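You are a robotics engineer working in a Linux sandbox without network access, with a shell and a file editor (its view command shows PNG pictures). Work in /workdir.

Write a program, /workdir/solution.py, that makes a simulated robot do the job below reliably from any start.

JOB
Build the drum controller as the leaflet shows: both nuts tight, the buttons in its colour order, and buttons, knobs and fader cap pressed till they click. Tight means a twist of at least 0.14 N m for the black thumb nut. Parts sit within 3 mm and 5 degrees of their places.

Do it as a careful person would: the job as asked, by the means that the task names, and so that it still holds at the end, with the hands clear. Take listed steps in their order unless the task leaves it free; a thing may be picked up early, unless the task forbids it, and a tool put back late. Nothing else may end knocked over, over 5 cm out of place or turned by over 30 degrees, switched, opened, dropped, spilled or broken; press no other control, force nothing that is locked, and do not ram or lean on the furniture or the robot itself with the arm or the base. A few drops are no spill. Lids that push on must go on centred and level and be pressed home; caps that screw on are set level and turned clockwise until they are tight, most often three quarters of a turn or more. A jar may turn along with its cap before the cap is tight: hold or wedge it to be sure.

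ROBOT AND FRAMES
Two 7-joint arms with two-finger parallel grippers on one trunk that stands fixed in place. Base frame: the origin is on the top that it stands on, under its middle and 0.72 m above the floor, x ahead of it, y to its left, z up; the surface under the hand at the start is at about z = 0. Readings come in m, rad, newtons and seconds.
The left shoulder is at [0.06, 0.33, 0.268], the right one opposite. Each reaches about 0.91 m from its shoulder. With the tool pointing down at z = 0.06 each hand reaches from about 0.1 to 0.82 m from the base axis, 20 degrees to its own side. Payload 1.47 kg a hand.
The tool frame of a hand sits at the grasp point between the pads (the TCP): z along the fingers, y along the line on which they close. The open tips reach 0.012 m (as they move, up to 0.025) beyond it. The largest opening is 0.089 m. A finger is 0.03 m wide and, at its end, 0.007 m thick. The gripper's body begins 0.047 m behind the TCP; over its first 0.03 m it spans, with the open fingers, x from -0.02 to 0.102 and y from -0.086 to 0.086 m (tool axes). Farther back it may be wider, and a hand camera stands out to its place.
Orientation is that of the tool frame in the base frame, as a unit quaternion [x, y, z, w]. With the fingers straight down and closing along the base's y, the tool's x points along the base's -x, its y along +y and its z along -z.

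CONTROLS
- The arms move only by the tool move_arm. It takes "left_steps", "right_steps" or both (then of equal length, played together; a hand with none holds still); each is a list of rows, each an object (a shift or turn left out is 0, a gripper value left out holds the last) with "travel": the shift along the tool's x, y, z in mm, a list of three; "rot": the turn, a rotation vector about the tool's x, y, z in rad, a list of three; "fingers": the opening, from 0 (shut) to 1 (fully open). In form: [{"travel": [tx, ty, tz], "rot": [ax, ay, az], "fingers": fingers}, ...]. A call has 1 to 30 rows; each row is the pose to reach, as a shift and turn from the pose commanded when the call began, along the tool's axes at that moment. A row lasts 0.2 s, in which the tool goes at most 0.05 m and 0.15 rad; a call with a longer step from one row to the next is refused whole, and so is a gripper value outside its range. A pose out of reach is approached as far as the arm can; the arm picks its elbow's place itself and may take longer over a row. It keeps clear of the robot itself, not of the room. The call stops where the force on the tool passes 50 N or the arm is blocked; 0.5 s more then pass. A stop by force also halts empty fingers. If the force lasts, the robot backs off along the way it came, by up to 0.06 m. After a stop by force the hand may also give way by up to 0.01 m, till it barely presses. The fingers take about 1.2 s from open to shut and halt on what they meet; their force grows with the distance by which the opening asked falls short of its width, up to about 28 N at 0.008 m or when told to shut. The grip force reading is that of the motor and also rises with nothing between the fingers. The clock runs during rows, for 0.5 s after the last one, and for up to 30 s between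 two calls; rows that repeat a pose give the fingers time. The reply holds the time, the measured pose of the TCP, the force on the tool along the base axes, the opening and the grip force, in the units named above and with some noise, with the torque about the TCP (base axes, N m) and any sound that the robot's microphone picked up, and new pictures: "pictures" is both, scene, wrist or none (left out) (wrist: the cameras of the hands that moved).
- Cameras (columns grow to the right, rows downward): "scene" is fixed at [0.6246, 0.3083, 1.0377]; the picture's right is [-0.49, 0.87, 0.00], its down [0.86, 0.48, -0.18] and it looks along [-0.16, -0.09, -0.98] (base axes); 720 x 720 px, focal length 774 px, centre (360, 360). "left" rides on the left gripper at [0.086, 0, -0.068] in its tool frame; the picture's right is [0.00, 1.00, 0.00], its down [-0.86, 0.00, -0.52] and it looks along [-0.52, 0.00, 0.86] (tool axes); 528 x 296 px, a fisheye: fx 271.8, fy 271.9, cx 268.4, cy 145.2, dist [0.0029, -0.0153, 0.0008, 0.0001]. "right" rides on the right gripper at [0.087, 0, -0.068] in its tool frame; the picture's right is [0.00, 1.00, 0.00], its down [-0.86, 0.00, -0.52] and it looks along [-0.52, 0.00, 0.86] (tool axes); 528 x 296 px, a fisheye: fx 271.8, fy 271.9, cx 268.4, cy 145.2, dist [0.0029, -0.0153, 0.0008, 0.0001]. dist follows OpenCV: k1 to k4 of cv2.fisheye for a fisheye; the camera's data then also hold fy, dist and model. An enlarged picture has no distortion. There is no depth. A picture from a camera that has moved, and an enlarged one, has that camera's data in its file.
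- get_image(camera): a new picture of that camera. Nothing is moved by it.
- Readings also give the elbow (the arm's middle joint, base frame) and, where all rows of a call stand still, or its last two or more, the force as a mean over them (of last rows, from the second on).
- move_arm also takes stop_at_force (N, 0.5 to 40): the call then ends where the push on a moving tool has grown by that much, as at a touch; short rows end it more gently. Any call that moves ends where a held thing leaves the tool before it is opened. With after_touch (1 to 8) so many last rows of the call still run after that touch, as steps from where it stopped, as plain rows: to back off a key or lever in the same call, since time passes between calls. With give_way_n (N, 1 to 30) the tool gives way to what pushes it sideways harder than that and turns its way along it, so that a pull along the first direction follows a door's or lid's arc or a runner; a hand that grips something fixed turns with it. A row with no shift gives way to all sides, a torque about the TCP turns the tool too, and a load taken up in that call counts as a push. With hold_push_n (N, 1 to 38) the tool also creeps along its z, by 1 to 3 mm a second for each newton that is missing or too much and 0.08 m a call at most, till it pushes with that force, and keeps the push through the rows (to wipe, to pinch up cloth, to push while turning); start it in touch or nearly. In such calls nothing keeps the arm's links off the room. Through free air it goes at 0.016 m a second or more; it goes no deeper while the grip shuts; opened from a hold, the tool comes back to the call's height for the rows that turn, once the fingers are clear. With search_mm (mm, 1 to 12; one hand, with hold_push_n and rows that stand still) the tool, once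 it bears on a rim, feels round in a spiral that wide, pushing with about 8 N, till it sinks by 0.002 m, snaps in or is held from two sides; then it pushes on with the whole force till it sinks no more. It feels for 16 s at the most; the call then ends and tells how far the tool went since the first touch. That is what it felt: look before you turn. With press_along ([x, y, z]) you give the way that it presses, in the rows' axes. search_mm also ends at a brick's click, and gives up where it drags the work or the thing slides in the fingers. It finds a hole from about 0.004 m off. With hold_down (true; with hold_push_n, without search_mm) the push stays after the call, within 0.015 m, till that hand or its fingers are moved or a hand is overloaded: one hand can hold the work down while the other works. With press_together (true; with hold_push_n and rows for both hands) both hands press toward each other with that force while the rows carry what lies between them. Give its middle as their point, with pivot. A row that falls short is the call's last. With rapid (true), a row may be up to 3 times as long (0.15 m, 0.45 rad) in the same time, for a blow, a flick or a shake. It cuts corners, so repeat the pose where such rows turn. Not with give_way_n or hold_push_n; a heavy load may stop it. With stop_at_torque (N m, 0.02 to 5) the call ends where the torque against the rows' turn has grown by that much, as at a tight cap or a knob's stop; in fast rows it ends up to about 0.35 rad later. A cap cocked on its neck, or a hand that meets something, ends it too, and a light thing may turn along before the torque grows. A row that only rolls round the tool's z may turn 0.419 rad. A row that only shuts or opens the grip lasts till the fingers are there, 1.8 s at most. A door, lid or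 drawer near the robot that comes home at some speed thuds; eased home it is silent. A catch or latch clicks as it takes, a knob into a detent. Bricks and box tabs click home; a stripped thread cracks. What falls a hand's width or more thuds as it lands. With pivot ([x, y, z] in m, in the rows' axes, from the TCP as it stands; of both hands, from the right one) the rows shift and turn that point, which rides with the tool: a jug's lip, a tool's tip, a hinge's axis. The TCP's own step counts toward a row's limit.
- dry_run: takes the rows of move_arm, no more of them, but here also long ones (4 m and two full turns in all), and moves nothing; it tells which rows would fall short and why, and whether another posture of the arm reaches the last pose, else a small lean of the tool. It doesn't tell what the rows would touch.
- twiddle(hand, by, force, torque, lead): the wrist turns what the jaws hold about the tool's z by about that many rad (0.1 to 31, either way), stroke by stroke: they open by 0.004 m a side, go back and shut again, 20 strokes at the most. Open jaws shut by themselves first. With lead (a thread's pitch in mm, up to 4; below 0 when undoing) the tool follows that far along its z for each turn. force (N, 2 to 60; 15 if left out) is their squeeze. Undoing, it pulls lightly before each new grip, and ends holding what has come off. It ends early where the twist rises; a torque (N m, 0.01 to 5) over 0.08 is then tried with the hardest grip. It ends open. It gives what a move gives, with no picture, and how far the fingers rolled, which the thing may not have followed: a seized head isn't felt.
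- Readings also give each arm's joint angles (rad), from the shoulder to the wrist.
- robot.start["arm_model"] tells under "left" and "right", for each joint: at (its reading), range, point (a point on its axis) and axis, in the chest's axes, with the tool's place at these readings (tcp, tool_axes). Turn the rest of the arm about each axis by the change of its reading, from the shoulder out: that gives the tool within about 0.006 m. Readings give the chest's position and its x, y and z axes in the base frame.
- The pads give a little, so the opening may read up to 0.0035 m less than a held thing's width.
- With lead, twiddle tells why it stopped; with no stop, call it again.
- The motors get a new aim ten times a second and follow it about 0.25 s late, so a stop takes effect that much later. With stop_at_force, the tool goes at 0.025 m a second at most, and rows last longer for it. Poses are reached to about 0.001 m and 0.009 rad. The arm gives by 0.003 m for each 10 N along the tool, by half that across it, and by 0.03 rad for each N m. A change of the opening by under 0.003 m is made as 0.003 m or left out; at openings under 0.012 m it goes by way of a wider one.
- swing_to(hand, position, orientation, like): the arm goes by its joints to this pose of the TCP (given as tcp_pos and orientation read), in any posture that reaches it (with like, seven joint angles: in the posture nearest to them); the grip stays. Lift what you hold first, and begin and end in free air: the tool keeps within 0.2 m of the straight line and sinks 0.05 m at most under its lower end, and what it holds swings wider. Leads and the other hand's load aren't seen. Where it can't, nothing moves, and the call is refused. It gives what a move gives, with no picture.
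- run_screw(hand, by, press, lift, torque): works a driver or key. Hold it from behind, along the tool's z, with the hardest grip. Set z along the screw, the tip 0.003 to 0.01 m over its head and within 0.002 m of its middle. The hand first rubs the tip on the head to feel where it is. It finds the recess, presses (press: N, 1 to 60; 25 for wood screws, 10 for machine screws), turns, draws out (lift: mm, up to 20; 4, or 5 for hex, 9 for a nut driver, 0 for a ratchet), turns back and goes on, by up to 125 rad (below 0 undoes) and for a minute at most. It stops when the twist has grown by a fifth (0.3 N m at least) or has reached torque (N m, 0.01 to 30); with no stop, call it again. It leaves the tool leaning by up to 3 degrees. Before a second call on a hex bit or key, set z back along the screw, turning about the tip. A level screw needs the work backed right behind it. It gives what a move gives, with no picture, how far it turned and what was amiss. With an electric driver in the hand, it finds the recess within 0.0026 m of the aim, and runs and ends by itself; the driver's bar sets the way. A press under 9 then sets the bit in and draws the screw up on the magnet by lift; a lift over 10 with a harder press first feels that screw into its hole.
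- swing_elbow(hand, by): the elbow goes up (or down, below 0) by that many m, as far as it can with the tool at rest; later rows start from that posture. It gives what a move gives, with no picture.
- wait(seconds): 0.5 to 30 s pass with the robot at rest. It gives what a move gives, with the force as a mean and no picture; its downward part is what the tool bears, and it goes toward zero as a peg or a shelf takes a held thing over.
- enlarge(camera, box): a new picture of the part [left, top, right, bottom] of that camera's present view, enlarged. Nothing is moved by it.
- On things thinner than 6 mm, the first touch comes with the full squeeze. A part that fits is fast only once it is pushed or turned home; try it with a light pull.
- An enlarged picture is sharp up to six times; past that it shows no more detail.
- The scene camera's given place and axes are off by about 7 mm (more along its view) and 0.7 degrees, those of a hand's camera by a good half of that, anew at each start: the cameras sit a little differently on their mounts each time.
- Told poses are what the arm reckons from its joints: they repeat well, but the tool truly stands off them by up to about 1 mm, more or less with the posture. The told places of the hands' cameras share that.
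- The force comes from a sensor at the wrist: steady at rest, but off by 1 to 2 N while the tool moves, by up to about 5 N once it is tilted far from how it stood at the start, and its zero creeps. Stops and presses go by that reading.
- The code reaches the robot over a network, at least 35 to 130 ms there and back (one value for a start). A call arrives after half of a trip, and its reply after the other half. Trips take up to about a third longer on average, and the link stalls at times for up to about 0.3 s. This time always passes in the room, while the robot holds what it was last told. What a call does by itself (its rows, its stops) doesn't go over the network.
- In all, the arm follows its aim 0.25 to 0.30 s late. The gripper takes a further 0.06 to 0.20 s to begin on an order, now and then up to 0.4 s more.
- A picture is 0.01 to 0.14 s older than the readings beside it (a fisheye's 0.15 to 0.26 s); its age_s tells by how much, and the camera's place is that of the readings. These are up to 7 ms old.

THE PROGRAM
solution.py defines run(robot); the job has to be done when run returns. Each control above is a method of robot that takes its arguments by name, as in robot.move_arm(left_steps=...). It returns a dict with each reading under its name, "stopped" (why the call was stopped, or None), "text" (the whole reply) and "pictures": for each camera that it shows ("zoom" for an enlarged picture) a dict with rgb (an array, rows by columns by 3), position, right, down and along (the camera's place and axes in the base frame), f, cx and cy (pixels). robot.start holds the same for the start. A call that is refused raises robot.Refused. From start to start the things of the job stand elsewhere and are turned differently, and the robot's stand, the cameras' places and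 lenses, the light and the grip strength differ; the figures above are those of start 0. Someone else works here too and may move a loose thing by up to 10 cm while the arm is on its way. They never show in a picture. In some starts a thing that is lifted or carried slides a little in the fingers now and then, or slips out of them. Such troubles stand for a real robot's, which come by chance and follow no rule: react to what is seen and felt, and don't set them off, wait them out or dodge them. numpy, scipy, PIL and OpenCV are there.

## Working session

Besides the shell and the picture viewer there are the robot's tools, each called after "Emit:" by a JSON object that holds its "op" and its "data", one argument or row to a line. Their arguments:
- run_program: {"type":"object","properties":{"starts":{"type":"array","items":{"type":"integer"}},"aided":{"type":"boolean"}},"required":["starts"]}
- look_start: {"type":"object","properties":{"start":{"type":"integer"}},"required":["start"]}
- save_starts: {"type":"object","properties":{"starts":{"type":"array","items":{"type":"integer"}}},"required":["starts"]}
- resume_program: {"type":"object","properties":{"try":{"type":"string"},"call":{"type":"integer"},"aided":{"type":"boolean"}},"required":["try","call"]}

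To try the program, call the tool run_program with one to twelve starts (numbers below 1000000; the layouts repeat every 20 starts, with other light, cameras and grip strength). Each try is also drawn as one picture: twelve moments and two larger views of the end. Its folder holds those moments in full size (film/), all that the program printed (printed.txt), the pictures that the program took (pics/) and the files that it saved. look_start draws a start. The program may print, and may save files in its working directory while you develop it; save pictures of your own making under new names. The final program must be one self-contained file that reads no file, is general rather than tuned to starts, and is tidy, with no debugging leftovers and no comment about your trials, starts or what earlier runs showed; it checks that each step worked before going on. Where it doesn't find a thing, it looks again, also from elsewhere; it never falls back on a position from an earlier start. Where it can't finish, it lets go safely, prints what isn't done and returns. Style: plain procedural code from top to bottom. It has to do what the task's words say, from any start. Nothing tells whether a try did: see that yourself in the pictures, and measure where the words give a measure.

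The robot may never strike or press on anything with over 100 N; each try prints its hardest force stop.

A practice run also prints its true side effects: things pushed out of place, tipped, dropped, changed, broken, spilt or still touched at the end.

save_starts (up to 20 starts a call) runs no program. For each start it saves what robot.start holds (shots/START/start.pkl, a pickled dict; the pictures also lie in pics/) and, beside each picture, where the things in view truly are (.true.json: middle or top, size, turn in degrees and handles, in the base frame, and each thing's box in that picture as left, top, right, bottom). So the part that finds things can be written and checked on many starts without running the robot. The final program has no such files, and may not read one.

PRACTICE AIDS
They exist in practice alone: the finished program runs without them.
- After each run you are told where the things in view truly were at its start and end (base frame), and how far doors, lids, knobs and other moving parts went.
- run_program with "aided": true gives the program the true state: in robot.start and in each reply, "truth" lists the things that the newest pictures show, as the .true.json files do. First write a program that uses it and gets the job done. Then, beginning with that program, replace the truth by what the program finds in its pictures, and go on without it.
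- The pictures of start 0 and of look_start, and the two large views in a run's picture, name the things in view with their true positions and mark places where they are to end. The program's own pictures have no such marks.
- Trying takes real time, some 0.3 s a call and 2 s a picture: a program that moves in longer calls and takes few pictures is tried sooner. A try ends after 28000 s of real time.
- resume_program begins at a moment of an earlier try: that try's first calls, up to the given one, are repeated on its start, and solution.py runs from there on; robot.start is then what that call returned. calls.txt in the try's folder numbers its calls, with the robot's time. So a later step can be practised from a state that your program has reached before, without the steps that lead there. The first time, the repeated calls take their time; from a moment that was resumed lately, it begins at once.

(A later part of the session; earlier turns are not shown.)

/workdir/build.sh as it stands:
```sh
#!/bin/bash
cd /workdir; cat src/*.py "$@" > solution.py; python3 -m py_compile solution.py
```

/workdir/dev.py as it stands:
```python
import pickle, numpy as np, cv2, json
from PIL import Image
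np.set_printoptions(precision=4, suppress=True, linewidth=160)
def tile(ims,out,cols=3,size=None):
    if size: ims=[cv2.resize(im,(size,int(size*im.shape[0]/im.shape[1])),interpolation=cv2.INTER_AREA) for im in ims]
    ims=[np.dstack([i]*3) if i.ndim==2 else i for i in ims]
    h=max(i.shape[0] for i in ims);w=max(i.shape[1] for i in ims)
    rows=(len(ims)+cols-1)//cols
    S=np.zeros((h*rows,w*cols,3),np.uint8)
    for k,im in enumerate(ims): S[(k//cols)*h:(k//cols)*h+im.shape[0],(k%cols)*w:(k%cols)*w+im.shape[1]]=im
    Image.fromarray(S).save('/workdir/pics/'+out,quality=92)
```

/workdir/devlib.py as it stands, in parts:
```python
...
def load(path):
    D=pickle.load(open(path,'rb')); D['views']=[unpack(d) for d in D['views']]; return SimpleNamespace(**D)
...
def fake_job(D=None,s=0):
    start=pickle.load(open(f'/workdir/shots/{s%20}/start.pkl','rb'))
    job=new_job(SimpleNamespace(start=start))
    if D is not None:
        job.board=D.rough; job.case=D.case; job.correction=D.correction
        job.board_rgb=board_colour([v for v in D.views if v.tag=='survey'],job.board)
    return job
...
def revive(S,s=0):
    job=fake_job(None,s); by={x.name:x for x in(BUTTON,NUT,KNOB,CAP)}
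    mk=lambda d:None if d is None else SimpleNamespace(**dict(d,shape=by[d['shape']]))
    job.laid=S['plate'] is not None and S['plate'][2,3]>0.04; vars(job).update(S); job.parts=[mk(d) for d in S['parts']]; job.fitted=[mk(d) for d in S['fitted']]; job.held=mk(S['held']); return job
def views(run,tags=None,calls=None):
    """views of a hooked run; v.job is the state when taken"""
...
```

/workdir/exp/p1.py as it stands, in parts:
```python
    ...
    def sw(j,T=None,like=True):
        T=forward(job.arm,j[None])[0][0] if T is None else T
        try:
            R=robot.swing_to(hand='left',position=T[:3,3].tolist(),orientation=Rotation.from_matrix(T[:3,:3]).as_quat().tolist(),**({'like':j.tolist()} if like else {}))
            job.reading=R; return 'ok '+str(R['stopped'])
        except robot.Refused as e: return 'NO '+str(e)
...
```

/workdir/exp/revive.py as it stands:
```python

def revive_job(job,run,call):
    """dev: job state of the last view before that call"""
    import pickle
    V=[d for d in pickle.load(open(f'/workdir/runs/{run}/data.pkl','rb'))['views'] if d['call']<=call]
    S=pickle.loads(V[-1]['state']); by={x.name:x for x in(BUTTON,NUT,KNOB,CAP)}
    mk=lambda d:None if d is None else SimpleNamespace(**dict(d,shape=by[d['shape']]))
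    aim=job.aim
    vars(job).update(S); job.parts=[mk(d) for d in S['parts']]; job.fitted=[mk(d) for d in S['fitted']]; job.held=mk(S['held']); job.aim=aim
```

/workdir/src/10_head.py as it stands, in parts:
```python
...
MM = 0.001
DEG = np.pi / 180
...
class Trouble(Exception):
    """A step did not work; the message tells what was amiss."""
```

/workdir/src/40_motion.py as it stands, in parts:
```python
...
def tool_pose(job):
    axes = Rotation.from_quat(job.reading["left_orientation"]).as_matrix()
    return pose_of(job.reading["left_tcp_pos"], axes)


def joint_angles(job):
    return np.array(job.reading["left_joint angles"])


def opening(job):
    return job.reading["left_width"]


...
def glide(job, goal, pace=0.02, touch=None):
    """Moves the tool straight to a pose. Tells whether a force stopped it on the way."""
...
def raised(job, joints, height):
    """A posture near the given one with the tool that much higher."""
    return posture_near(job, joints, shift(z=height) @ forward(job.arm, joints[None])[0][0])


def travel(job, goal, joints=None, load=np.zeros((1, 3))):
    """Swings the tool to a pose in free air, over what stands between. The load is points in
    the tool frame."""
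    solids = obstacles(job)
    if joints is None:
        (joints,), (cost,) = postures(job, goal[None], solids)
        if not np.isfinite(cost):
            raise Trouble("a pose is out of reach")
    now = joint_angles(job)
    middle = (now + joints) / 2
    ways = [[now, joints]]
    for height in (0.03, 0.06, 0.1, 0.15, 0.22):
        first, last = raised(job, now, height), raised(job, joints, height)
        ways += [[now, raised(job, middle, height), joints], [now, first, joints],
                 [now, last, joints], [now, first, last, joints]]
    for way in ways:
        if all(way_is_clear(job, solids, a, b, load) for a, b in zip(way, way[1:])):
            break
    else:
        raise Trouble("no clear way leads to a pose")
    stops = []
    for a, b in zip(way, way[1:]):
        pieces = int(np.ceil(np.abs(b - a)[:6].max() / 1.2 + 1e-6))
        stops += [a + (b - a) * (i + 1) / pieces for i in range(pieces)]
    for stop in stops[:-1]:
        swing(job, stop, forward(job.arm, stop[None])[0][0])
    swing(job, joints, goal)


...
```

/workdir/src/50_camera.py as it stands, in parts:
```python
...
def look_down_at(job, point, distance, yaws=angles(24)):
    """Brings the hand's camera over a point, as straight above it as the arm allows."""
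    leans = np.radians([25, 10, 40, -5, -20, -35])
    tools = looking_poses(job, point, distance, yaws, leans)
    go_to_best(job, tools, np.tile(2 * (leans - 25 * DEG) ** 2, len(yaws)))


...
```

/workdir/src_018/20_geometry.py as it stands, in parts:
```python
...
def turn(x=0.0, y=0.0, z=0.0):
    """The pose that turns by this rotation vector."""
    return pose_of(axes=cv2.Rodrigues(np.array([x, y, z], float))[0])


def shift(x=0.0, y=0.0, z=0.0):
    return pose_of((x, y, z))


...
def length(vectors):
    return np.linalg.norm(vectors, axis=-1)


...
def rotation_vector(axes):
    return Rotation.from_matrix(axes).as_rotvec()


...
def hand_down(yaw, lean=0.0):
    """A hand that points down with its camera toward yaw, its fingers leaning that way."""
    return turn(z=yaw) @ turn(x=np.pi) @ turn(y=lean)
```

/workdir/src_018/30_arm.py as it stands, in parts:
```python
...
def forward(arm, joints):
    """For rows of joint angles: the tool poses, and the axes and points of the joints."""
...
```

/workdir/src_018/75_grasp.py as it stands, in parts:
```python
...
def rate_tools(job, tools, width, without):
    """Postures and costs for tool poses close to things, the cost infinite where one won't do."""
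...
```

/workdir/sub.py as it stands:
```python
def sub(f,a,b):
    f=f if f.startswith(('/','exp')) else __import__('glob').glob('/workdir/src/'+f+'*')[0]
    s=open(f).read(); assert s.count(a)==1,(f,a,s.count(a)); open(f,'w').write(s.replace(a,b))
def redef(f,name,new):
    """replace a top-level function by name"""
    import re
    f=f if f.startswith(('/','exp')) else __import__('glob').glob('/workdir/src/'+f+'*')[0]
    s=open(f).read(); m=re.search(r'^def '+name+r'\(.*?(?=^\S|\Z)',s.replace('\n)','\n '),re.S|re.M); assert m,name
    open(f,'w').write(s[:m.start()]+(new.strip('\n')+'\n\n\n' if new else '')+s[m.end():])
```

```bash
cd /workdir && cat > exp/s3.py <<'E'
from devlib import *
from scipy.spatial.transform import Slerp
np.set_printoptions(precision=1,suppress=True,linewidth=220)
job=fake_job(None,12)
O=pickle.load(open(sorted(glob.glob('runs/*/sw.pkl'))[-1],'rb'))[:87]
j0=np.array([ 1.06,-0.43,-0.68,2.68,2.06,-0.42,0.66]); j1=np.array([ 0.67,-0.5,-0.34,2.66,1.03,0.1,0.34])
O+=[(j0,j0+.6*(j1-j0),'NO',0,0),(j0+.4*(j1-j0),j1,'NO',0,0),(j0,j0+.4*(j1-j0),'ok',0,0)]
F=[]
for now,j,r,end,t in O:
    s=np.linspace(0,1,21)
    J=now+s[:,None]*(j-now); T,ax,pts=forward(job.arm,J)
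    R=Slerp([0,1],Rotation.from_matrix(T[[0,-1],:3,:3]))(s).as_matrix()
    g=T[:,2,:3]
    dg=np.degrees(np.arccos(np.clip((g*R[:,2]).sum(1),-1,1))).max()
    dR=np.degrees(length(rotation_vector(T[:,:3,:3]@R.transpose(0,2,1)))).max()
    P=T[0,:3,3]+s[:,None]*(T[-1,:3,3]-T[0,:3,3])
    dp=length(T[:,:3,3]-P).max()*100
    # track the straight line
    q=now.copy(); jump=0; err=0
    for k in range(1,21):
        q0=q.copy()
        for _ in range(15):
            re,axes,points=forward(job.arm,q[None])
            e=np.r_[P[k]-re[0,:3,3],0.25*rotation_vector(R[k]@re[0,:3,:3].T)]
            Jc=np.concatenate([np.cross(axes,re[:,None,:3,3]-points),0.25*axes],2)[0]
            q=np.clip(q+Jc@np.linalg.solve(Jc.T@Jc+1e-4*np.eye(6),e),*job.arm.limits.T)
        jump=max(jump,np.abs(q-q0).max()); err=max(err,length(e))
    F.append([r[:2]=='NO',dg,dR,dp,jump*20,err*1e3,np.abs(q-j).max()*10,np.abs(J[:,4]).max()*10,J[:,5].min()*10])
F=np.array(F)
for k,n in enumerate('dg dR dp jump err enddiff q5 q6'.split(),1):
    print(n,'NO',np.sort(F[F[:,0]==1,k])); print(n,'ok',np.sort(F[F[:,0]==0,k])[::-1][::2][::-1])
E
python3 exp/s3.py
```

```text
dg NO [ 1.   1.1  1.5  1.7  1.7  1.8  1.8  2.1  2.4  2.5  3.   3.7  3.7  3.8  4.1  4.4  4.5  4.8  5.5  6.5  7.1  7.7 10.8 11.8 12.7]
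dg ok [0.1 0.4 0.4 0.5 0.5 0.5 0.7 0.8 1.  1.2 1.3 1.4 1.6 1.9 1.9 2.  2.2 2.3 2.5 2.9 3.  3.2 3.4 3.7 4.  4.3 4.6 5.4 5.7 6.2 6.5 7.7 8.8]
dR NO [ 1.1  1.4  1.7  1.7  1.8  1.8  2.6  2.7  2.9  3.2  3.8  3.9  4.   4.5  4.5  4.5  5.2  6.5  6.5  6.8  7.2  7.9 11.1 13.1 14. ]
dR ok [0.1 0.4 0.6 0.6 0.7 0.8 1.  1.3 1.4 1.6 1.8 1.9 2.  2.2 2.4 2.6 2.8 3.  3.1 3.5 3.8 4.2 4.5 4.6 4.9 5.  5.3 5.6 5.8 6.6 7.8 8.8 9.3]
dp NO [0.2 0.7 0.7 0.8 1.1 1.4 1.4 1.6 1.7 1.9 1.9 1.9 2.  2.  2.  2.3 2.4 2.8 3.3 3.5 4.5 4.8 5.4 5.8 7.6]
dp ok [0.1 0.3 0.3 0.5 0.6 0.7 0.7 0.8 0.8 0.9 1.  1.2 1.4 1.4 1.6 1.6 1.7 2.1 2.1 2.1 2.2 2.4 2.5 2.8 2.8 3.  3.6 3.7 4.  4.6 4.9 5.  5.5]
jump NO [ 0.7  0.8  1.   1.1  1.2  1.3  1.7  2.3  2.4  2.6  2.7  2.7  2.8  2.8  2.9  3.1  3.6  4.   4.   4.3  4.5  6.1  8.3 11.5 15.2]
jump ok [0.2 0.3 0.5 0.6 0.6 0.7 0.7 0.7 0.8 0.8 0.8 0.8 0.9 0.9 1.  1.  1.  1.  1.1 1.2 1.2 1.4 1.4 1.4 1.4 1.5 1.6 1.7 1.9 2.2 2.4 2.9 4.2]
err NO [ 0.   0.   0.   0.   0.   0.   0.   0.   0.   0.   0.   0.   0.   0.   0.   1.8  1.8  2.7  4.2  8.  13.4 18.5 23.  48.6 91.7]
err ok [0.  0.  0.  0.  0.  0.  0.  0.  0.  0.  0.  0.  0.  0.  0.  0.  0.  0.  0.  0.  0.  0.  0.  0.  0.  0.  0.  0.  0.  0.  0.  0.  6.6]
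enddiff NO [ 0.   0.4  0.9  1.1  1.6  1.6  1.7  1.8  2.1  2.2  2.6  2.9  2.9  4.4  5.6  7.4  9.8 10.1 10.5 11.4 14.8 15.6 18.  24.4 27.9]
enddiff ok [ 0.   0.2  0.5  0.6  0.7  1.   1.2  1.4  1.6  1.8  1.9  2.   2.3  2.4  2.5  2.7  2.8  2.9  3.1  3.2  3.4  3.6  4.   4.1  4.5  5.4  5.7  6.3  7.   9.1  9.5  9.9 19. ]
q5 NO [13.  16.5 16.8 18.8 19.8 19.9 20.6 23.8 23.8 26.  28.5 28.5 28.7 28.7 28.8 28.8 28.8 29.  29.  29.  29.  29.  29.  29.  29. ]
q5 ok [ 1.7  2.9  4.3  4.5  4.8  5.1  5.5  9.1 10.7 10.9 11.2 11.9 13.  13.3 14.4 16.1 16.2 17.1 20.6 23.4 24.3 27.1 27.4 27.8 28.1 28.7 28.9 29.  29.  29.  29.  29.  29.1]
q6 NO [-10.  -10.   -9.3  -6.7  -6.4  -6.2  -6.2  -5.9  -4.8  -4.2  -4.1  -4.1  -4.1  -4.1  -4.   -3.8  -3.5  -3.2  -2.6  -2.2  -2.1  -2.1  -2.   -1.4   0.5]
q6 ok [-10.   -9.   -6.   -4.7  -4.2  -4.1  -3.9  -3.6  -2.8  -2.7  -2.5  -2.5  -2.3  -2.2  -2.   -1.6  -0.6  -0.5   0.1   0.5   0.8   1.2   1.6   1.9   2.1   2.6   2.9   3.5   7.7  10.1  11.5  13.7  14. ]
```

```bash
cd /workdir && for s in 50 53 ; do echo "=== $s"; grep -B7 -A22 "TROUBLE" runs/019_start$s/log.txt | cut -c1-200 | head -48; done
```

```text
=== 50
 374  878.8    * move_arm {'hold_push_n': 6} tcp [462.4 173.1  86.4] F [-1.8, 0.3, 7.0] w 0.0   
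 375  880.7    * move_arm {'hold_push_n': 20} tcp [461.7 173.4  85.2] F [-3.3, 1.5, 19.7] w 0.0  snap 
 376  882.5    * move_arm {'hold_push_n': 1} tcp [458.3 174.9  85.4] F [0.5, -0.3, 1.4] w 0.0   
 377  886.0  fit_small_part ======== white button [63. -2.] real 1539
 377  886.0   take_hold white button [467. 277.  24.] t0 s0.78 [white drum button e[ 0.6  -0.72  0.3 ] t0] lean 0 w23 cost 0.0 drop 0.0 right 0
 381  890.9    score in take_hold 0.78
 382  890.9    * move_arm {'stop_at_force': 5} tcp [467.4 275.5  62.1] F [0.6, -0.3, 1.4] w 0.0328   stopped in row 8 (left hand): touch
 382  893.3    !! TROUBLE in take_hold : the fingers met something beside the button
 382  893.3  recover 
 385  898.5   look_at_work 
 388  901.8    fit_plate -> 1.00 [ 0.   -0.19  0.27] [0.   0.   0.06]
 388  901.8  fit_small_part ======== white button [63. -2.] real 1565
 388  901.8   search_parts 
 389  903.5    look_at_work 
 392  906.3     fit_plate -> 1.00 [-0.    0.01  0.25] [0.   0.   0.01]
 416  940.7    take_stock 
 422  955.6     inspect -> (0.83) white button [467. 277.  24.] t0 s0.83 [white drum button e[ 0.63 -0.84  0.3 ] t0]
 429  965.3     inspect -> (0.87) orange knob [193. 251.  18.] t0 s0.76 [orange encoder knob e[ 0.64  0.26 -0.45] t0]
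 429  965.3    take_stock -> 8 parts
 429  965.3   take_hold white button [467. 277.  24.] t0 s0.83 [white drum button e[ 0.63 -0.84  0.3 ] t0] lean 0 w23 cost 0.0 drop 0.0 right 0
 434  973.4    score in take_hold 0.77
 436  977.2   take_hold -> w 22.7
 437  977.2   look_in_hand -> 0.4 w22.7 f28 [-0.19 -0.18 -0.19] [-0.    0.37  0.  ] [white drum button e[ 0.25 -0.51  0.49] t0]
 438  979.0   set_in 
 442  983.7    look_in_hand -> 0.3 w22.7 f28 [ 0.2  -0.   -0.08] [0.  0.2 0. ] [white drum button e[-0.19 -0.07 -0.33] t0]
 443  983.7    fit_plate -> 1.00 [0.02 0.23 0.52] [ 0.    0.   -0.04]
 446  987.4    * move_arm {'stop_at_force': 3} tcp [420.8 174.6  92.8] F [0.5, -0.6, 0.4] w 0.0227   stopped in row 6 (left hand): touch
 447  989.1    * move_arm {'hold_push_n': 6} tcp [420.2 174.2  77.9] F [0.0, -0.1, 6.2] w 0.0227   
 448  993.0    * move_arm {'hold_push_n': 1} tcp [419.9 174.7  77.7] F [3.2, -0.2, 2.2] w 0.0227   
 448  994.8   set_in -> foot off [  0.4   -0.33 -17.05]
=== 53
 328  820.9    * move_arm {'hold_push_n': 1} tcp [609.3 129.5  84.9] F [1.5, 0.2, 2.0] w 0.0   
 329  824.3  fit_small_part ======== green button [-21.  -2.] real 1440
 329  824.3   take_hold green button [610. 282.  24.] t0 s0.87 [green drum button e[-0.16 -0.22  0.3 ] t0] lean 0 w23 cost 0.0 drop 0.0 right 0
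 334  830.7    score in take_hold 0.94
 336  834.5   take_hold -> w 22.8
 337  834.5   look_in_hand -> 0.9 w22.8 f28 [-0.76 -0.18 -0.15] [-0.    0.48  0.  ] [green drum button e[-0.61  0.02  0.45] t0]
 338  834.5   * move_arm {} tcp [609.6 281.6  90.5] F [0.1, 0.4, -0.7] w 0.0   stopped in row 5 (left hand): the held thing left the tool; the commanded pose is now the measured one
 338  836.2   !! TROUBLE in fit_small_part : the thing slipped in the fingers
 338  836.2  recover 
 341  840.6   look_at_work 
 344  844.2    fit_plate -> 1.00 [-0.17  0.49  0.2 ] [0. 0. 0.]
 344  844.2  fit_small_part ======== green button [-21.  -2.] real 1459
 344  844.2   search_parts 
 345  846.1    look_at_work 
 348  848.8     fit_plate -> 1.00 [-0.   -0.09  0.21] [0.   0.   0.01]
 372  880.2    take_stock 
 379  898.4     inspect -> (0.90) green button [609. 282.  24.] t0 s0.84 [green drum button e[ 0.21 -0.32  0.3 ] t0]
 386  910.1     inspect -> (0.66) orange knob [307. 338.  18.] t0 s0.66 [orange encoder knob e[-0.17 -0.44 -0.45] t0]
 386  910.1    take_stock -> 10 parts
 386  910.1   take_hold green button [609. 282.  24.] t0 s0.84 [green drum button e[ 0.21 -0.32  0.3 ] t0] lean 0 w23 cost 0.0 drop 0.0 right 0
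 390  916.5    score in take_hold 0.94
 392  921.0   take_hold -> w 22.4
 393  921.0   look_in_hand -> 0.6 w22.4 f28 [-0.35 -0.17 -0.13] [0.02 0.61 0.  ] [green drum button e[-0.2   0.21  0.43] t1]
 394  922.7   set_in 
 398  927.5    look_in_hand -> 0.5 w22.4 f28 [-0.14 -0.1  -0.14] [ 0.01 -0.96  0.  ] [green drum button e[0.36 1.02 0.29] t1]
 399  927.5    fit_plate -> 0.99 [-0.22  0.02  0.5 ] [ 0.    0.   -0.03]
 402  930.4    * move_arm {'stop_at_force': 3} tcp [572.3 133.8  93.2] F [0.0, 1.0, -0.6] w 0.0224   stopped in row 6 (left hand): touch
 403  932.2    * move_arm {'hold_push_n': 6} tcp [572.5 134.4  77.7] F [-1.2, 0.7, 6.5] w 0.0224   
 404  936.0    * move_arm {'hold_push_n': 1} tcp [572.  134.5  77.8] F [0.5, 0.4, 2.1] w 0.0224   
 404  937.8   set_in -> foot off [  0.52  -0.9  -16.94]
```

```bash
cd /workdir && sed -n '6,66p' runs/019_start51/log.txt | cut -c1-170; grep -n -B6 -A12 "slid" runs/019_start51/log.txt | cut -c1-200; grep -n "fader cap e" runs/019_start51/log.txt | cut -c1-200
```

```text
  56   77.7    fit_loose_plate -> 0.24 [ -0.52   3.16 -12.01] [ 9.47 -1.37  0.  ] [e[ 60.97 -18.09   8.02] t0] w88.7 f0
  56   77.7    fit_loose_plate -> 0.12 [-0.46 -3.02  3.66] [-0.49  1.34  0.82] [e[-103.84  -13.43   39.86] t0] w88.7 f0
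  56   77.7   take_stock 
  65  109.2    inspect -> (0.80) red button [780. 363.  12.] t82 s0.78 [red drum button e[-1.52  1.71 -1.5 ] t82]
  72  119.4    inspect -> (0.83) blue button [636. 325.  24.] t0 s0.67 [blue drum button e[-1.47  1.16  0.3 ] t0]
  80  130.4    inspect -> (0.76) black thumb nut [558. 289.  16.] t0 s0.73 [black thumb nut e[-1.33  2.05 -0.03] t0]
  89  144.2    inspect -> (0.72) white button [485. 374.  14.] t81 s0.64 [white drum button e[-1.69  0.68 -0.32] t81]
  95  153.1    inspect -> (0.86) red button [392. 260.  24.] t0 s0.87 [red drum button e[-0.5   1.04  0.3 ] t0]
 107  169.6    inspect -> (0.59) black thumb nut [383.  42.  12.] t98 s0.38 [fader cap e[-1.48  3.59  0.51] t24]
 114  180.9    inspect -> (0.80) white button [378. 319.  24.] t0 s0.73 [white drum button e[-0.68  1.68  0.3 ] t0]
 120  189.2    inspect -> (0.90) green button [365. 166.  24.] t0 s0.85 [green drum button e[-0.32  0.94  0.3 ] t0]
 126  199.7    inspect -> (0.90) black thumb nut [280. 282.  16.] t0 s0.76 [black thumb nut e[-1.03  0.79 -0.03] t0]
 132  211.3    inspect -> (0.90) green button [240. 198.  24.] t0 s0.84 [green drum button e[0.04 1.44 0.3 ] t0]
 138  222.8    inspect -> (0.86) orange knob [236. 259.  18.] t0 s0.80 [orange encoder knob e[-0.55  1.4  -0.45] t0]
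 146  236.7    inspect -> (0.93) yellow button [233. 313.  24.] t0 s0.81 [yellow drum button e[-0.87  1.03  0.3 ] t0]
 152  244.4    inspect -> (0.85) orange knob [163. 197.   9.] t0 s0.69 [orange encoder knob e[-0.32  2.06 -0.45] t0]
 157  249.9     REFUSED swing_to it found no way there; nothing moved
 161  255.5    inspect -> (0.38) black fader cap [ 91. 373.   7.] t152 s0.00 
 171  272.8    inspect -> (0.32) black fader cap [586. 199.  20.] t102 s0.07 
 180  285.9    inspect -> (0.29) black fader cap [574. 112.  19.] t97 s0.05 
 180  285.9   take_stock -> 12 parts
 180  285.9  lay_plate 
 180  285.9   take_plate 
 185  293.6    fit_loose_plate -> 1.00 [-0.37 -0.34 -0.13] [-0.21 -0.3   0.1 ] [e[-0.27  2.51 -1.33] t0] w30.1 f0
 190  301.4    fit_loose_plate -> 0.85 [-0.37 -1.22 -3.67] [-0.24 -1.98  0.6 ] [e[-0.21  2.   -1.78] t2] w8.1 f28
 191  304.6   lower_plate 
 193  306.2    fit_loose_plate -> 0.98 [-0.24 -0.55 -1.08] [ 0.74 -0.57  0.36] [e[ 0.14  1.33 -0.35] t1] w8.4 f28
 196  309.8    fit_loose_plate -> 0.98 [0.11 0.05 0.21] [ 0.11  0.03 -0.04] [e[-0.06  2.06 -0.4 ] t0] w8.4 f28
 199  312.4    fit_loose_plate -> 0.99 [ 0.27  0.17 -0.02] [ 0.01  0.   -0.  ] [e[-0.43  1.77 -0.22] t0] w8.4 f28
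 202  315.0    fit_loose_plate -> 0.99 [-0.09 -0.03 -0.24] [-0.1  -0.05  0.05] [e[-0.28  1.99  0.1 ] t0] w8.4 f27
 205  317.6    fit_loose_plate -> 0.99 [-0.29 -0.35 -0.04] [-0.02  0.01 -0.02] [e[-0.31  1.65 -0.55] t0] w8.4 f28
 208  320.2    fit_loose_plate -> 0.99 [-0.05  0.3   0.  ] [-0.    0.   -0.01] [e[-0.4   1.76 -0.45] t0] w8.4 f28
 211  322.8    fit_loose_plate -> 0.99 [-0.2  -0.43  0.41] [0.09 0.06 0.05] [e[-0.5   1.84 -0.06] t0] w8.4 f28
 214  325.4    fit_loose_plate -> 0.99 [ 0.37  0.1  -0.27] [ 0.   -0.04 -0.03] [e[-0.79  1.49  0.14] t0] w8.4 f28
 218  330.8    fit_loose_plate -> 0.96 [ 0.04 -0.03  0.08] [-0.2   0.07 -0.  ] [e[-0.79  2.03 -0.08] t0] w8.4 f28
 220  334.0   locate_plate 
 223  337.6    fit_loose_plate -> 0.91 [ 1.98 -5.91 33.24] [-0.11  0.01 -0.1 ] [e[-1.17  2.05 -0.56] t0] w18.9 f0
 223  337.6    fit_loose_plate -> 0.91 [ 1.35 -1.48 21.24] [-0.11  0.01 -1.6 ] [e[-1.17  2.05 -0.56] t0] w18.9 f0
 223  337.6    fit_loose_plate -> 0.91 [1.2  0.04 1.24] [-0.11  0.01 -0.1 ] [e[-1.17  2.05 -0.56] t0] w18.9 f0
 223  337.6    fit_loose_plate -> 0.91 [ -0.52   1.32 -14.76] [-0.11  0.01  1.4 ] [e[-1.17  2.05 -0.56] t0] w18.9 f0
 223  337.6  fit_small_part ======== black thumb nut [-99.  48.] real 497
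 223  337.6   search_parts 
 224  347.0    look_at_work 
 227  349.9     fit_plate -> 0.96 [ 0.01  0.03 -0.88] [0. 0. 0.]
 252  383.8    take_stock 
 262  407.9     inspect -> (0.57) black thumb nut [386.  42.  11.] t99 s0.32 [fader cap e[ 1.52  4.2  -0.39] t24]
 272  430.4     inspect -> (0.45) black fader cap [841. 184.  15.] t92 s0.18 
 278  440.9      REFUSED swing_to it found no way there; nothing moved
 282  445.5     inspect -> (0.35) black fader cap [ 87. 376.   7.] t152 s0.00 
 282  445.5     inspect -> (0.35) black thumb nut [892. -85.  11.] t90 s0.00 
 292  466.9     inspect -> (0.33) black fader cap [708. 213.  14.] t92 s0.23 
 301  481.4     inspect -> (0.30) black fader cap [599. 156.  15.] t106 s0.02 
 311  496.7     inspect -> (0.29) black fader cap [706. 160.  15.] t88 s0.23 
 311  496.7    take_stock -> 12 parts
 311  496.7    spot_on_plate 
 323  539.5    inspect -> (0.36) black thumb nut [456. 254.  20.] t94 s0.08 
 333  555.4    inspect -> (0.33) black thumb nut [474. 243.  61.] t85 s0.28 
 344  571.9    inspect -> (0.31) black thumb nut [403.  48.  21.] t84 s0.16 [fader cap e[18.84 10.15  9.75] t24]
 381  636.2    inspect -> (0.57) black thumb nut [385.  38.  12.] t88 s0.35 [fader cap e[0.56 0.41 1.32] t24]
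 381  636.2    inspect -> (0.46) black fader cap [1138.   50.   11.] t90 s0.00 
 392  656.6    inspect -> (0.43) black fader cap [705. 213.  15.] t24 s0.30 
260- 927 1855.5   take_hold yellow button [252. 113.  24.] t0 s0.74 [yellow drum button e[-0.29  1.21  0.3 ] t0] lean 0 w23 cost 0.1 drop 0.0 right 0
261- 931 1859.9    score in take_hold 0.79
262- 933 1863.7   take_hold -> w 22.9
263- 934 1863.7   look_in_hand -> 1.0 w22.9 f28 [0.92 0.04 0.11] [-0.02  0.19 -0.  ] [yellow drum button e[0.58 1.18 0.19] t0]
264- 935 1865.5   set_in 
265- 938 1868.7    look_in_hand -> 2.1 w22.3 f28 [ 2.06 -0.09  0.16] [-0.    0.24  0.  ] [yellow drum button e[1.79 1.65 1.61] t1]
266: 938 1868.7    !! TROUBLE in set_in : the button slid in the fingers
267- 938 1868.7  recover 
268- 940 1872.5   look_at_work 
269- 943 1875.7    fit_plate -> 0.95 [ 0.52 -0.63 -0.63] [ 0.    0.   -0.11]
270- 943 1875.7   put_aside 
271- 943 1875.7    set_down 
272- 947 1883.2     * move_arm {'stop_at_force': 3} tcp [348.7 321.7  56.8] F [-0.9, 0.3, 1.0] w 0.0223   stopped in row 7 (left hand): touch
273- 955 1895.8     inspect -> (0.74) yellow button [346. 297.  24.] t0 s0.78 [yellow drum button e[-1.07  1.1   0.3 ] t0]
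274- 955 1895.8   look_at_work 
275- 958 1899.6    fit_plate -> 0.95 [ 0.23 -0.23 -0.94] [ 0.    0.   -0.02]
276- 958 1899.6  fit_small_part ======== yellow button [ 21. -44.] real 2568
277- 958 1899.6   take_hold yellow button [346. 297.  24.] t0 s0.78 [yellow drum button e[-1.07  1.1   0.3 ] t0] lean 0 w23 cost 0.1 drop 0.0 right 0
278- 962 1904.2    score in take_hold 0.80
14: 107  169.6    inspect -> (0.59) black thumb nut [383.  42.  12.] t98 s0.38 [fader cap e[-1.48  3.59  0.51] t24]
51: 262  407.9     inspect -> (0.57) black thumb nut [386.  42.  11.] t99 s0.32 [fader cap e[ 1.52  4.2  -0.39] t24]
63: 344  571.9    inspect -> (0.31) black thumb nut [403.  48.  21.] t84 s0.16 [fader cap e[18.84 10.15  9.75] t24]
64: 381  636.2    inspect -> (0.57) black thumb nut [385.  38.  12.] t88 s0.35 [fader cap e[0.56 0.41 1.32] t24]
107: 545 1065.8     inspect -> (0.60) black thumb nut [386.  42.  10.] t97 s0.33 [fader cap e[ 1.59  3.75 -0.68] t24]
119: 662 1297.5    inspect -> (0.55) black fader cap [384.  40.  10.] t23 s0.70 [fader cap e[-0.29  1.77 -0.56] t24]
359:1120 2156.1    take_hold black fader cap [384.  40.  10.] t23 s0.70 [fader cap e[-0.29  2.77 -0.56] t23] lean 24 w22 cost 2.7 drop 0.0 right 24
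363:1141 2193.2     inspect -> (0.70) black fader cap [311. 112.  16.] t0 s0.70 [fader cap e[-0.71  1.59 -0.5 ] t0]
364:1141 2193.2   take_hold black fader cap [311. 112.  16.] t0 s0.70 [fader cap e[-0.71  1.59 -0.5 ] t0] lean 0 w22 cost 0.2 drop 0.0 right 0
367:1148 2201.3   look_in_hand -> 1.0 w22.0 f28 [ 0.9  -0.01  0.2 ] [-0.02  0.44  0.02] [fader cap e[ 0.54  0.44 -0.7 ] t0]
369:1153 2208.7    look_in_hand -> 0.3 w22.0 f28 [-0.12 -0.01  0.08] [-0.02 -0.7   0.02] [fader cap e[-0.29  1.91 -0.98] t1]
```

```bash
cd /workdir && grep -n "thumb nut" runs/019_start55/log.txt | cut -c1-200; grep -B14 -A26 "did not go in" runs/019_start55/log.txt | cut -c1-230
```

```text
16: 117  176.5    inspect -> (0.78) black thumb nut [316. 132.  19.] t176 s0.68 [black thumb nut e[-1.15  0.78  2.62] t0]
21: 151  238.9    inspect -> (0.75) black thumb nut [217. 259.  16.] t0 s0.69 [black thumb nut e[-0.44  0.98 -0.03] t0]
36: 175  273.8  fit_small_part ======== black thumb nut [-99.  48.] real 449
38: 175  273.8    take_hold black thumb nut [316. 132.  19.] t176 s0.68 [black thumb nut e[-1.15  0.78  2.62] t0] lean 20 w22 cost 7.3 drop 3.0 right 79
49: 204  333.8     inspect -> (0.68) black thumb nut [669. 273.  19.] t148 s0.49 [black thumb nut e[-2.84 -0.06  0.19] t42]
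52: 208  339.5  fit_small_part ======== black thumb nut [-99.  48.] real 549
54: 208  339.5    take_hold black thumb nut [669. 273.  19.] t148 s0.49 [black thumb nut e[-2.84 -0.06  0.19] t42] lean 5 w22 cost 1.4 drop 0.0 right 58
58: 236  383.5     inspect -> (0.49) black thumb nut [673. 273.  18.] t89 s0.64 [black thumb nut e[-0.89 -0.41 -1.54] t90]
60: 236  383.5    take_hold black thumb nut [673. 273.  18.] t89 s0.64 [black thumb nut e[-0.89 -0.41 -1.54] t90] lean 55 w22 cost 4.2 drop 0.3 right 74
64: 262  428.2     inspect -> (0.64) black thumb nut [311.  85.  19.] t178 s0.68 [black thumb nut e[-1.37  0.38  2.53] t0]
66: 262  428.2    take_hold black thumb nut [311.  85.  19.] t178 s0.68 [black thumb nut e[-1.37  0.38  2.53] t0] lean 20 w22 cost 7.7 drop 3.3 right 81
70: 290  477.2     inspect -> (0.68) black thumb nut [669. 276.  18.] t87 s0.67 [black thumb nut e[-1.1  -1.06 -1.62] t90]
72: 290  477.2    take_hold black thumb nut [669. 276.  18.] t87 s0.67 [black thumb nut e[-1.1  -1.06 -1.62] t90] lean 55 w22 cost 3.9 drop 0.0 right 72
76: 313  518.0     inspect -> (0.67) black thumb nut [311.  86.  16.] t0 s0.69 [black thumb nut e[-0.63  0.19 -0.03] t0]
77: 313  518.0   take_hold black thumb nut [311.  86.  16.] t0 s0.69 [black thumb nut e[-0.63  0.19 -0.03] t0] lean 0 w22 cost 0.0 drop 0.0 right 0
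80: 320  526.1   look_in_hand -> 0.7 w21.1 f28 [ 0.65 -0.14  0.11] [ 0.   -0.13  0.  ] [black thumb nut e[ 0.15 -0.61 -0.13] t0]
82: 324  531.3    look_in_hand -> 0.3 w21.1 f28 [-0.12 -0.07  0.12] [0.   0.65 0.  ] [black thumb nut e[ 0.13  0.73 -0.65] t0]
96: 338  692.1  fit_small_part ======== black thumb nut [99. 48.] real 1133
98: 338  692.1    take_hold black thumb nut [217. 259.  16.] t0 s0.69 [black thumb nut e[-0.44  0.98 -0.03] t0] lean 25 w22 cost 0.9 drop 0.0 right 0
102: 359  726.4     inspect -> (0.69) black thumb nut [309.  88.  16.] t0 s0.69 [black thumb nut e[-0.42  0.24 -0.03] t0]
103: 359  726.4   take_hold black thumb nut [309.  88.  16.] t0 s0.69 [black thumb nut e[-0.42  0.24 -0.03] t0] lean 0 w22 cost 0.0 drop 0.0 right 0
106: 366  735.0   look_in_hand -> 0.7 w21.6 f28 [ 0.63 -0.17  0.06] [ 0.   -0.38  0.  ] [black thumb nut e[-0.01 -0.54 -0.09] t0]
108: 370  739.7    look_in_hand -> 0.3 w21.6 f28 [-0.14 -0.02  0.13] [ 0.   0.7 -0. ] [black thumb nut e[-0.01  0.45 -0.41] t0]
 559 1170.1    * move_arm {'hold_push_n': 1} tcp [439.8 161.5  84.1] F [1.4, 0.3, 1.6] w 0.0   
 560 1173.4  fit_small_part ======== red button [-63. -44.] real 1959
 560 1173.4   take_hold red button [742. 241.  24.] t0 s0.80 [red drum button e[-0.49 -0.99  0.3 ] t0] lean 0 w23 cost 0.0 drop 0.0 right 0
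 565 1179.5    score in take_hold 0.92
 567 1183.2   take_hold -> w 22.4
 568 1183.2   look_in_hand -> 0.9 w22.4 f28 [ 0.83 -0.1   0.22] [-0.01 -0.09 -0.  ] [red drum button e[ 1.41 -0.18  0.08] t0]
 569 1184.9   set_in 
 573 1189.9    look_in_hand -> 0.3 w22.4 f28 [ 0.18 -0.04  0.01] [-0.    0.31 -0.  ] [red drum button e[-0.42 -2.39 -0.43] t0]
 574 1189.9    fit_plate -> 0.99 [-0.55  0.52 -1.  ] [ 0.    0.   -0.15]
 577 1192.7    * move_arm {'stop_at_force': 3} tcp [575.7 192.4  94.1] F [0.5, 0.0, 0.5] w 0.0224   stopped in row 4 (left hand): touch
 578 1194.0    * move_arm {'hold_push_n': 6} tcp [574.5 192.1  94.1] F [-0.4, 0.0, 6.2] w 0.0224   
 579 1197.8    * move_arm {'hold_push_n': 1} tcp [573.8 192.2  94.2] F [0.7, 0.0, 0.4] w 0.0224   
 580 1199.6    * move_arm {'hold_push_n': 10, 'search_mm': 4} tcp [575.4 186.3  90. ] F [-7.8, -4.9, 11.5] w 0.0227   
 581 1216.5    * move_arm {'hold_push_n': 1} tcp [575.8 188.6  91.3] F [-3.0, -2.6, 1.2] w 0.0227   
 581 1218.3    !! TROUBLE in set_in : the button did not go in
 581 1218.3  recover 
 586 1225.3   look_at_work 
 589 1229.1    fit_plate -> 0.98 [ 0.8  -0.4  -1.45] [0.   0.   0.32]
 589 1229.1   put_aside 
 589 1229.1    set_down 
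 602 1247.9     inspect -> (0.80) red button [670. 271.  24.] t0 s0.79 [red drum button e[-0.51 -0.36  0.3 ] t0]
 602 1247.9   look_at_work 
 606 1253.4    fit_plate -> 1.00 [-0.17  0.01 -1.77] [ 0.    0.   -0.04]
 606 1253.4  fit_small_part ======== red button [-63. -44.] real 2092
 606 1253.4   take_hold red button [670. 271.  24.] t0 s0.79 [red drum button e[-0.51 -0.36  0.3 ] t0] lean 0 w23 cost 0.0 drop 0.0 right 0
 610 1258.0    score in take_hold 0.94
 612 1261.4   take_hold -> w 22.4
 613 1261.4   look_in_hand -> 0.8 w22.4 f28 [ 0.72 -0.11  0.21] [-0.01 -0.16 -0.  ] [red drum button e[ 1.15 -0.64  0.09] t0]
 614 1263.0   set_in 
 619 1269.2    look_in_hand -> 0.4 w22.4 f28 [ 0.29 -0.02  0.03] [-0.01  0.45 -0.  ] [red drum button e[-1.06 -1.77  0.37] t0]
 620 1269.2    fit_plate -> 1.00 [-0.25  0.27 -0.87] [ 0.    0.   -0.08]
 623 1272.0    * move_arm {'stop_at_force': 3} tcp [573.9 192.2  92.4] F [0.3, -0.9, 0.1] w 0.0224   stopped in row 5 (left hand): touch
 624 1273.4    * move_arm {'hold_push_n': 6} tcp [574.5 191.4  77.6] F [0.1, 0.0, 5.8] w 0.0224   
 625 1277.2    * move_arm {'hold_push_n': 1} tcp [573.9 191.4  77.8] F [1.3, -0.2, 0.7] w 0.0224   
 625 1279.0   set_in -> foot off [ -0.14   1.26 -15.68]
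 627 1281.2   press_home 
 630 1283.8    * move_arm {'hold_push_n': 6} tcp [574.6 191.5  85.1] F [0.2, -0.6, 4.9] w 0.0   
 631 1285.5    * move_arm {'hold_push_n': 20} tcp [574.5 191.6  84.9] F [-1.8, 0.3, 18.5] w 0.0   
 632 1287.3    * move_arm {'hold_push_n': 30} tcp [574.1 191.6  83.8] F [-2.8, 1.0, 28.2] w 0.0  snap 
 633 1289.0    * move_arm {'hold_push_n': 1} tcp [569.5 193.2  83.7] F [2.1, 0.5, 2.4] w 0.0   
 634 1292.3  fit_small_part ======== red button [-21. -44.] real 2155
```

```bash
cd /workdir && sed -n '70,200p' devlib.py; cat dev.py | head -30; cat > exp/w1.py <<'E'
from devlib import *
ims=[]
for v in views('019_start51',['look_closely']):
    if 96<v.call<=107 or 253<v.call<=262 or 652<v.call<=662: ims.append(v.rgb.astype(np.uint8))
for v in views('019_start55',['look_closely']):
    if length(v.point[:2]-[.316,.132])<.02 and v.call<176: ims.append(v.rgb.astype(np.uint8))
tile(ims,'w1.png',3,400)
E
python3 exp/w1.py
```

```text
        for d in pickle.load(open(f,'rb'))['views']:
            if (tags and d['tag'] not in tags) or (calls and d['call'] not in calls): continue
            v=SimpleNamespace(**d); v.rgb=cv2.imdecode(d['jpg'],1).astype(np.float32); v.hidden=cv2.imdecode(d['hid'],0)>0; v.run=f.split('/')[-2]
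            v.job=revive(pickle.loads(d['state']),s); v.job.reading=dict(v.job.reading,left_tcp_pos=v.tool[:3,3],left_orientation=Rotation.from_matrix(v.tool[:3,:3]).as_quat(),left_width=v.width)
            yield v
def drawn(v,pts,centre,half,size=500,gain=1.0):
    """crop of view around 3D centre (half in m) with 3D points marked"""
    h=half*pixels_per_metre(v,centre); c=project(v,centre); k=size/2/h
    im=cv2.warpAffine(np.clip(v.rgb*gain,0,255).astype(np.uint8),np.array([[k,0,size/2-k*c[0]],[0,k,size/2-k*c[1]]]),(size,size),flags=cv2.INTER_CUBIC)
    for P,col in zip(pts,[(0,255,0),(255,0,255),(255,255,0)]):
        for u in project(v,P): cv2.circle(im,tuple(int(x) for x in np.clip((u-c)*k+size/2,-1e4,1e4).round()),1,col,-1)
    return im
def part_pts(v,shape,pose): return np.vstack([silhouette(shape)(v,pose)[0],placed(pose,at_height(shape.top[0],shape.height))])
import pickle, numpy as np, cv2, json
from PIL import Image
np.set_printoptions(precision=4, suppress=True, linewidth=160)
def tile(ims,out,cols=3,size=None):
    if size: ims=[cv2.resize(im,(size,int(size*im.shape[0]/im.shape[1])),interpolation=cv2.INTER_AREA) for im in ims]
    ims=[np.dstack([i]*3) if i.ndim==2 else i for i in ims]
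    h=max(i.shape[0] for i in ims);w=max(i.shape[1] for i in ims)
    rows=(len(ims)+cols-1)//cols
    S=np.zeros((h*rows,w*cols,3),np.uint8)
    for k,im in enumerate(ims): S[(k//cols)*h:(k//cols)*h+im.shape[0],(k%cols)*w:(k%cols)*w+im.shape[1]]=im
    Image.fromarray(S).save('/workdir/pics/'+out,quality=92)
```

View /workdir/pics/w1.png

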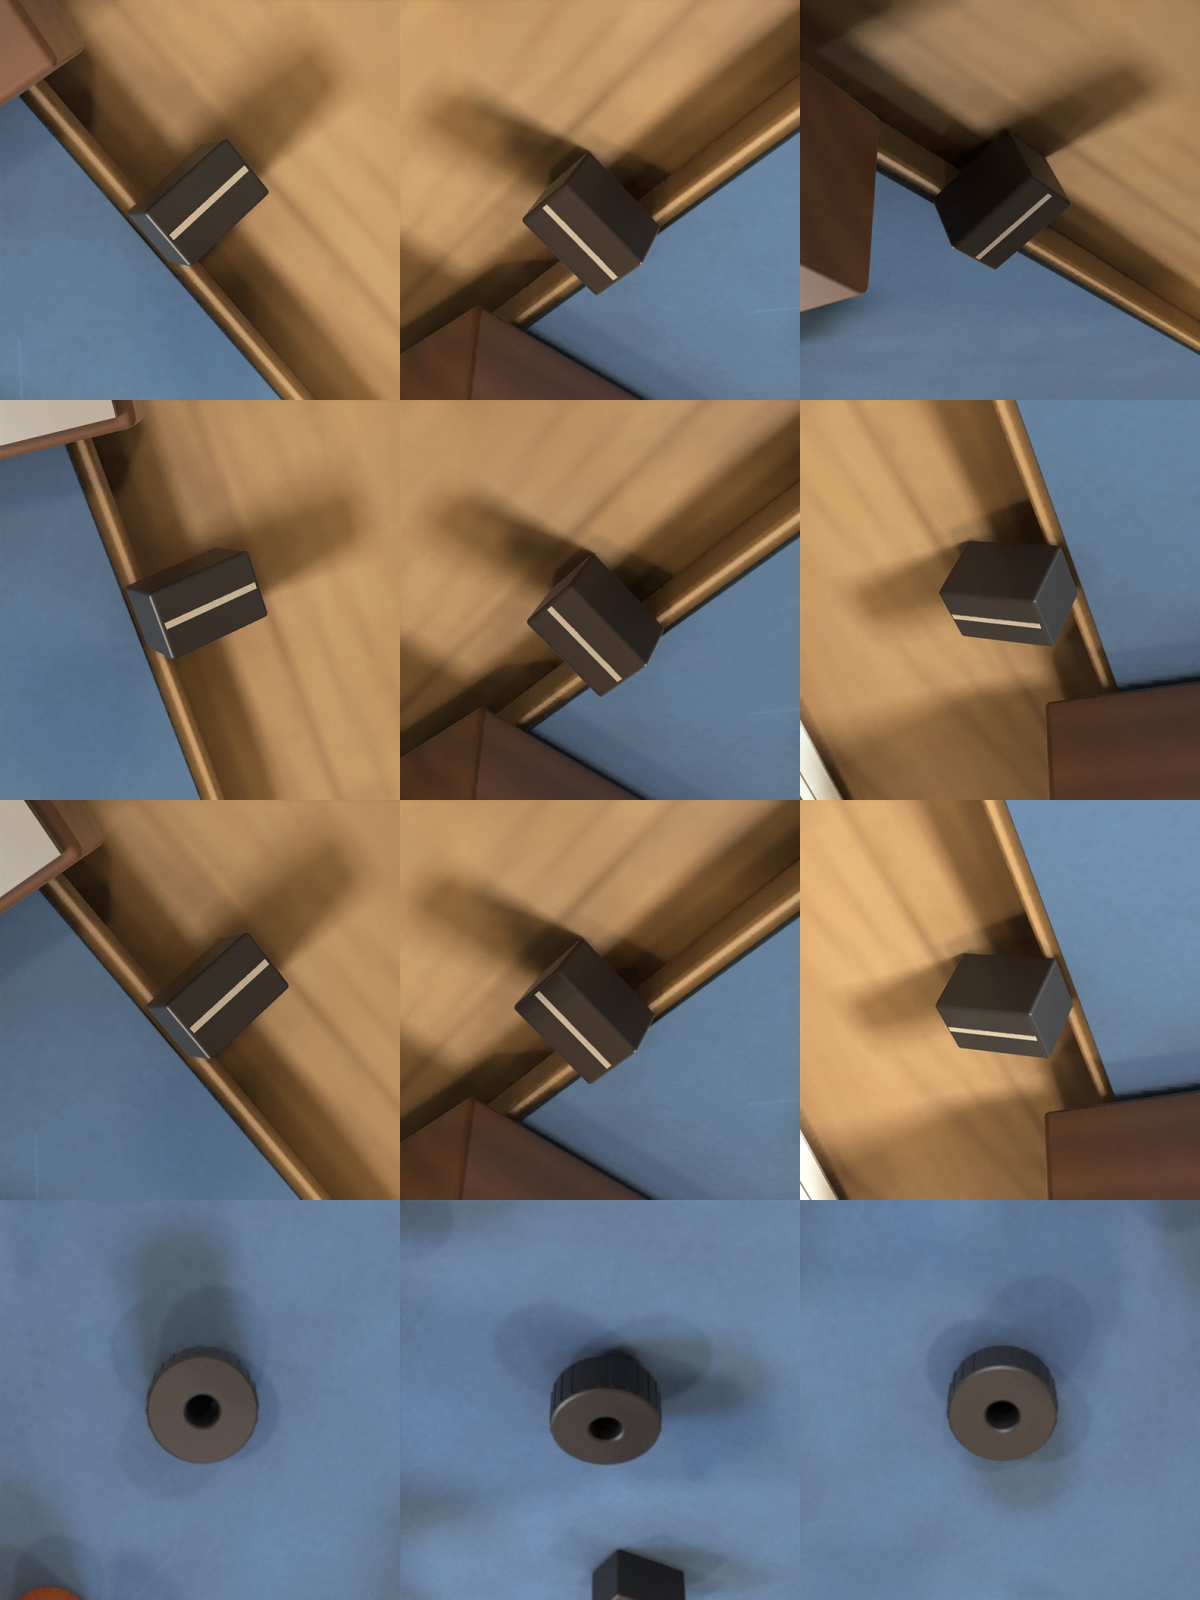

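```bash
cd /workdir && cat exp/v11.py; tail -8 runs/019_start57/log.txt | cut -c1-260
```

```text
# scores of recorded inspections: positives (truth part of that colour near) and negatives
import sys; sys.path.insert(0,'/workdir')
from devlib import *
from multiprocessing import Pool
def one(run):
    G=[]; 
    for v in views(run,['look_closely']):
        p=min(v.job.parts,key=lambda p:length(middle_of(p)-v.point))
        if G and len(G[-1][1])<3 and G[-1][0].colour==p.colour and (np.allclose(G[-1][1][0].point,v.point) if len(G[-1][1])==1 else tilt_of(p.pose)>DEG and length(G[-1][1][0].point-v.point)<0.02 and v.call-G[-1][1][-1].call<9): G[-1][1].append(v)
        else: G.append((p,[v]))
    out=[]
    for p,V in G[:26]:
        if len(V)<2: continue
        job=V[0].job; s,sh,pose=identify(job,V,p.colour,V[-1].point); m=placed(pose,sh.middle)
        T=[t for t in V[-1].truth if t['name'].split()[0].replace('fader','black')==p.colour and length(np.array(t['centre'])-V[-1].point)<0.02]
        out.append((p.colour[:3]+sh.name[0],s,length(m-T[0]['centre'])*1e3 if T else None,abs(tilt_of(pose)/DEG-T[0]['tilt']) if T else None))
    pos=sorted([o for o in out if o[2] is not None],key=lambda o:o[1]); neg=sorted([o[1] for o in out if o[2] is None])[::-1]
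    return '%s n%d low %s | bad %s | neg %s'%(run,len(pos),' '.join('%s%.2f'%o[:2] for o in pos[:4]),[('%s %.2f %.1f %.0f'%o) for o in pos if o[2]>2 or o[3]>5],np.round(neg[:3],2))
for r in Pool(2).imap(one,[f.split('/')[1] for f in sorted(glob.glob(f'runs/{sys.argv[1]}/data.pkl'))]): print(r)
 508  669.4    REFUSED swing_to it found no way there; nothing moved
 509  669.4    REFUSED swing_to it found no way there; nothing moved
 510  669.4    REFUSED swing_to it found no way there; nothing moved
 511  669.4    REFUSED swing_to it found no way there; nothing moved
 512  669.4    REFUSED swing_to it found no way there; nothing moved
 512  669.4    !! TROUBLE in look_at_work : the face plate was not seen on the case
 513  669.4   * move_arm {'stop_at_force': 4} tcp [393.1 123.7  76.1] F [0.4, 0.6, 0.3] w 0.0212   stopped in row 21 (left hand): touch
 516  696.5  END real 1204
```

```bash
cd /workdir && cp -r src src_019 && cat > /tmp/e.py <<'E'
import sys; sys.path.insert(0,'/workdir')
from sub import *
redef('40','swing','''
def feel_toward(job, goal, pace, force):
    """Glides until the tool is stopped twice in one place, since a jolt may pass for a touch.
    Tells whether it met something."""
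    for _ in range(6):
        start = job.aim
        if not glide(job, goal, pace, force):
            return False
        if length((job.aim - start)[:3, 3]) < 1.5 * MM:
            break
    return True


def pose_at(job, joints):
    return forward(job.arm, joints[None])[0][0]


def swing(job, joints, goal, halvings=4):
    """Swings the arm to a tool pose in a posture. Where the robot finds no way, the way is
    halved, and with a load its shortest pieces are glided along."""
    quaternion = Rotation.from_matrix(goal[:3, :3]).as_quat()
    try:
        stopped = command(job, "swing_to", hand="left", position=goal[:3, 3].tolist(),
                          orientation=quaternion.tolist(), like=joints.tolist())["stopped"]
    except Trouble:
        if halvings > 0:
            middle = (joint_angles(job) + joints) / 2
            swing(job, middle, pose_at(job, middle), halvings - 1)
            swing(job, joints, goal, halvings - 1)
            return
        if job.held is None and job.plate_grip is None:
            raise
        stopped = feel_toward(job, goal, 0.01, 8)
    job.aim = tool_pose(job) if stopped else goal
    if stopped:
        raise Trouble("the arm was stopped on its way")
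''')
sub('40','''shift(z=height) @ forward(job.arm, joints[None])[0][0])''','''shift(z=height) @ pose_at(job, joints))''')
sub('40','''swing(job, stop, forward(job.arm, stop[None])[0][0])''','''swing(job, stop, pose_at(job, stop))''')
E
python3 /tmp/e.py; cat > exp/p1.py <<'E'

def run(robot):
    np.set_printoptions(precision=2,suppress=True,linewidth=200)
    job=SimpleNamespace(robot=robot,reading=robot.start,sounds=''); job.aim=tool_pose(job)
    revive_job(job,'019_start52',245)
    j0=joint_angles(job); T0=tool_pose(job)
    global command
    c0=command; seq=[]
    def command(job,name,**k):
        try: r=c0(job,name,**k)
        except Trouble: seq.append('x'); raise
        seq.append(name[0]+('!' if r.get('stopped') else '')); return r
    def show(w,j):
        print(w,''.join(seq),joint_angles(job),j,'w',opening(job)); seq.clear()
    rng=np.random.default_rng(1)
    for k in range(30):
        try:
            if k==0: look_down_at(job,job.plate[:3,3],0.3); show('look',0); continue
            while True:
                if k%3==1: T=shift(0.06+0.16*np.cos(a:=rng.uniform(-1,0.3)),0.33+0.16*np.sin(a),0.1)@hand_down(rng.uniform(0,7))
                elif k%3==2: T=shift(rng.uniform(0.25,0.65),rng.uniform(0.1,0.35),0.12)@turn(z=rng.uniform(0,7))@hand_down(0,rng.uniform(30,60)*DEG)
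                else: T=shift(0.45,0.2,0.12)@hand_down(rng.uniform(0,7))
                (j,),(c,)=rate_tools(job,T[None],0.03,None)
                if c<3: break
            travel(job,T,j); show(k,j)
        except Trouble as e: show(str(e),j)
E
./build.sh exp/revive.py exp/p1.py; (python3 exp/v11.py '01[89]*' > /tmp/v11_old.txt 2>&1 &)
```

```text
(no output)
```

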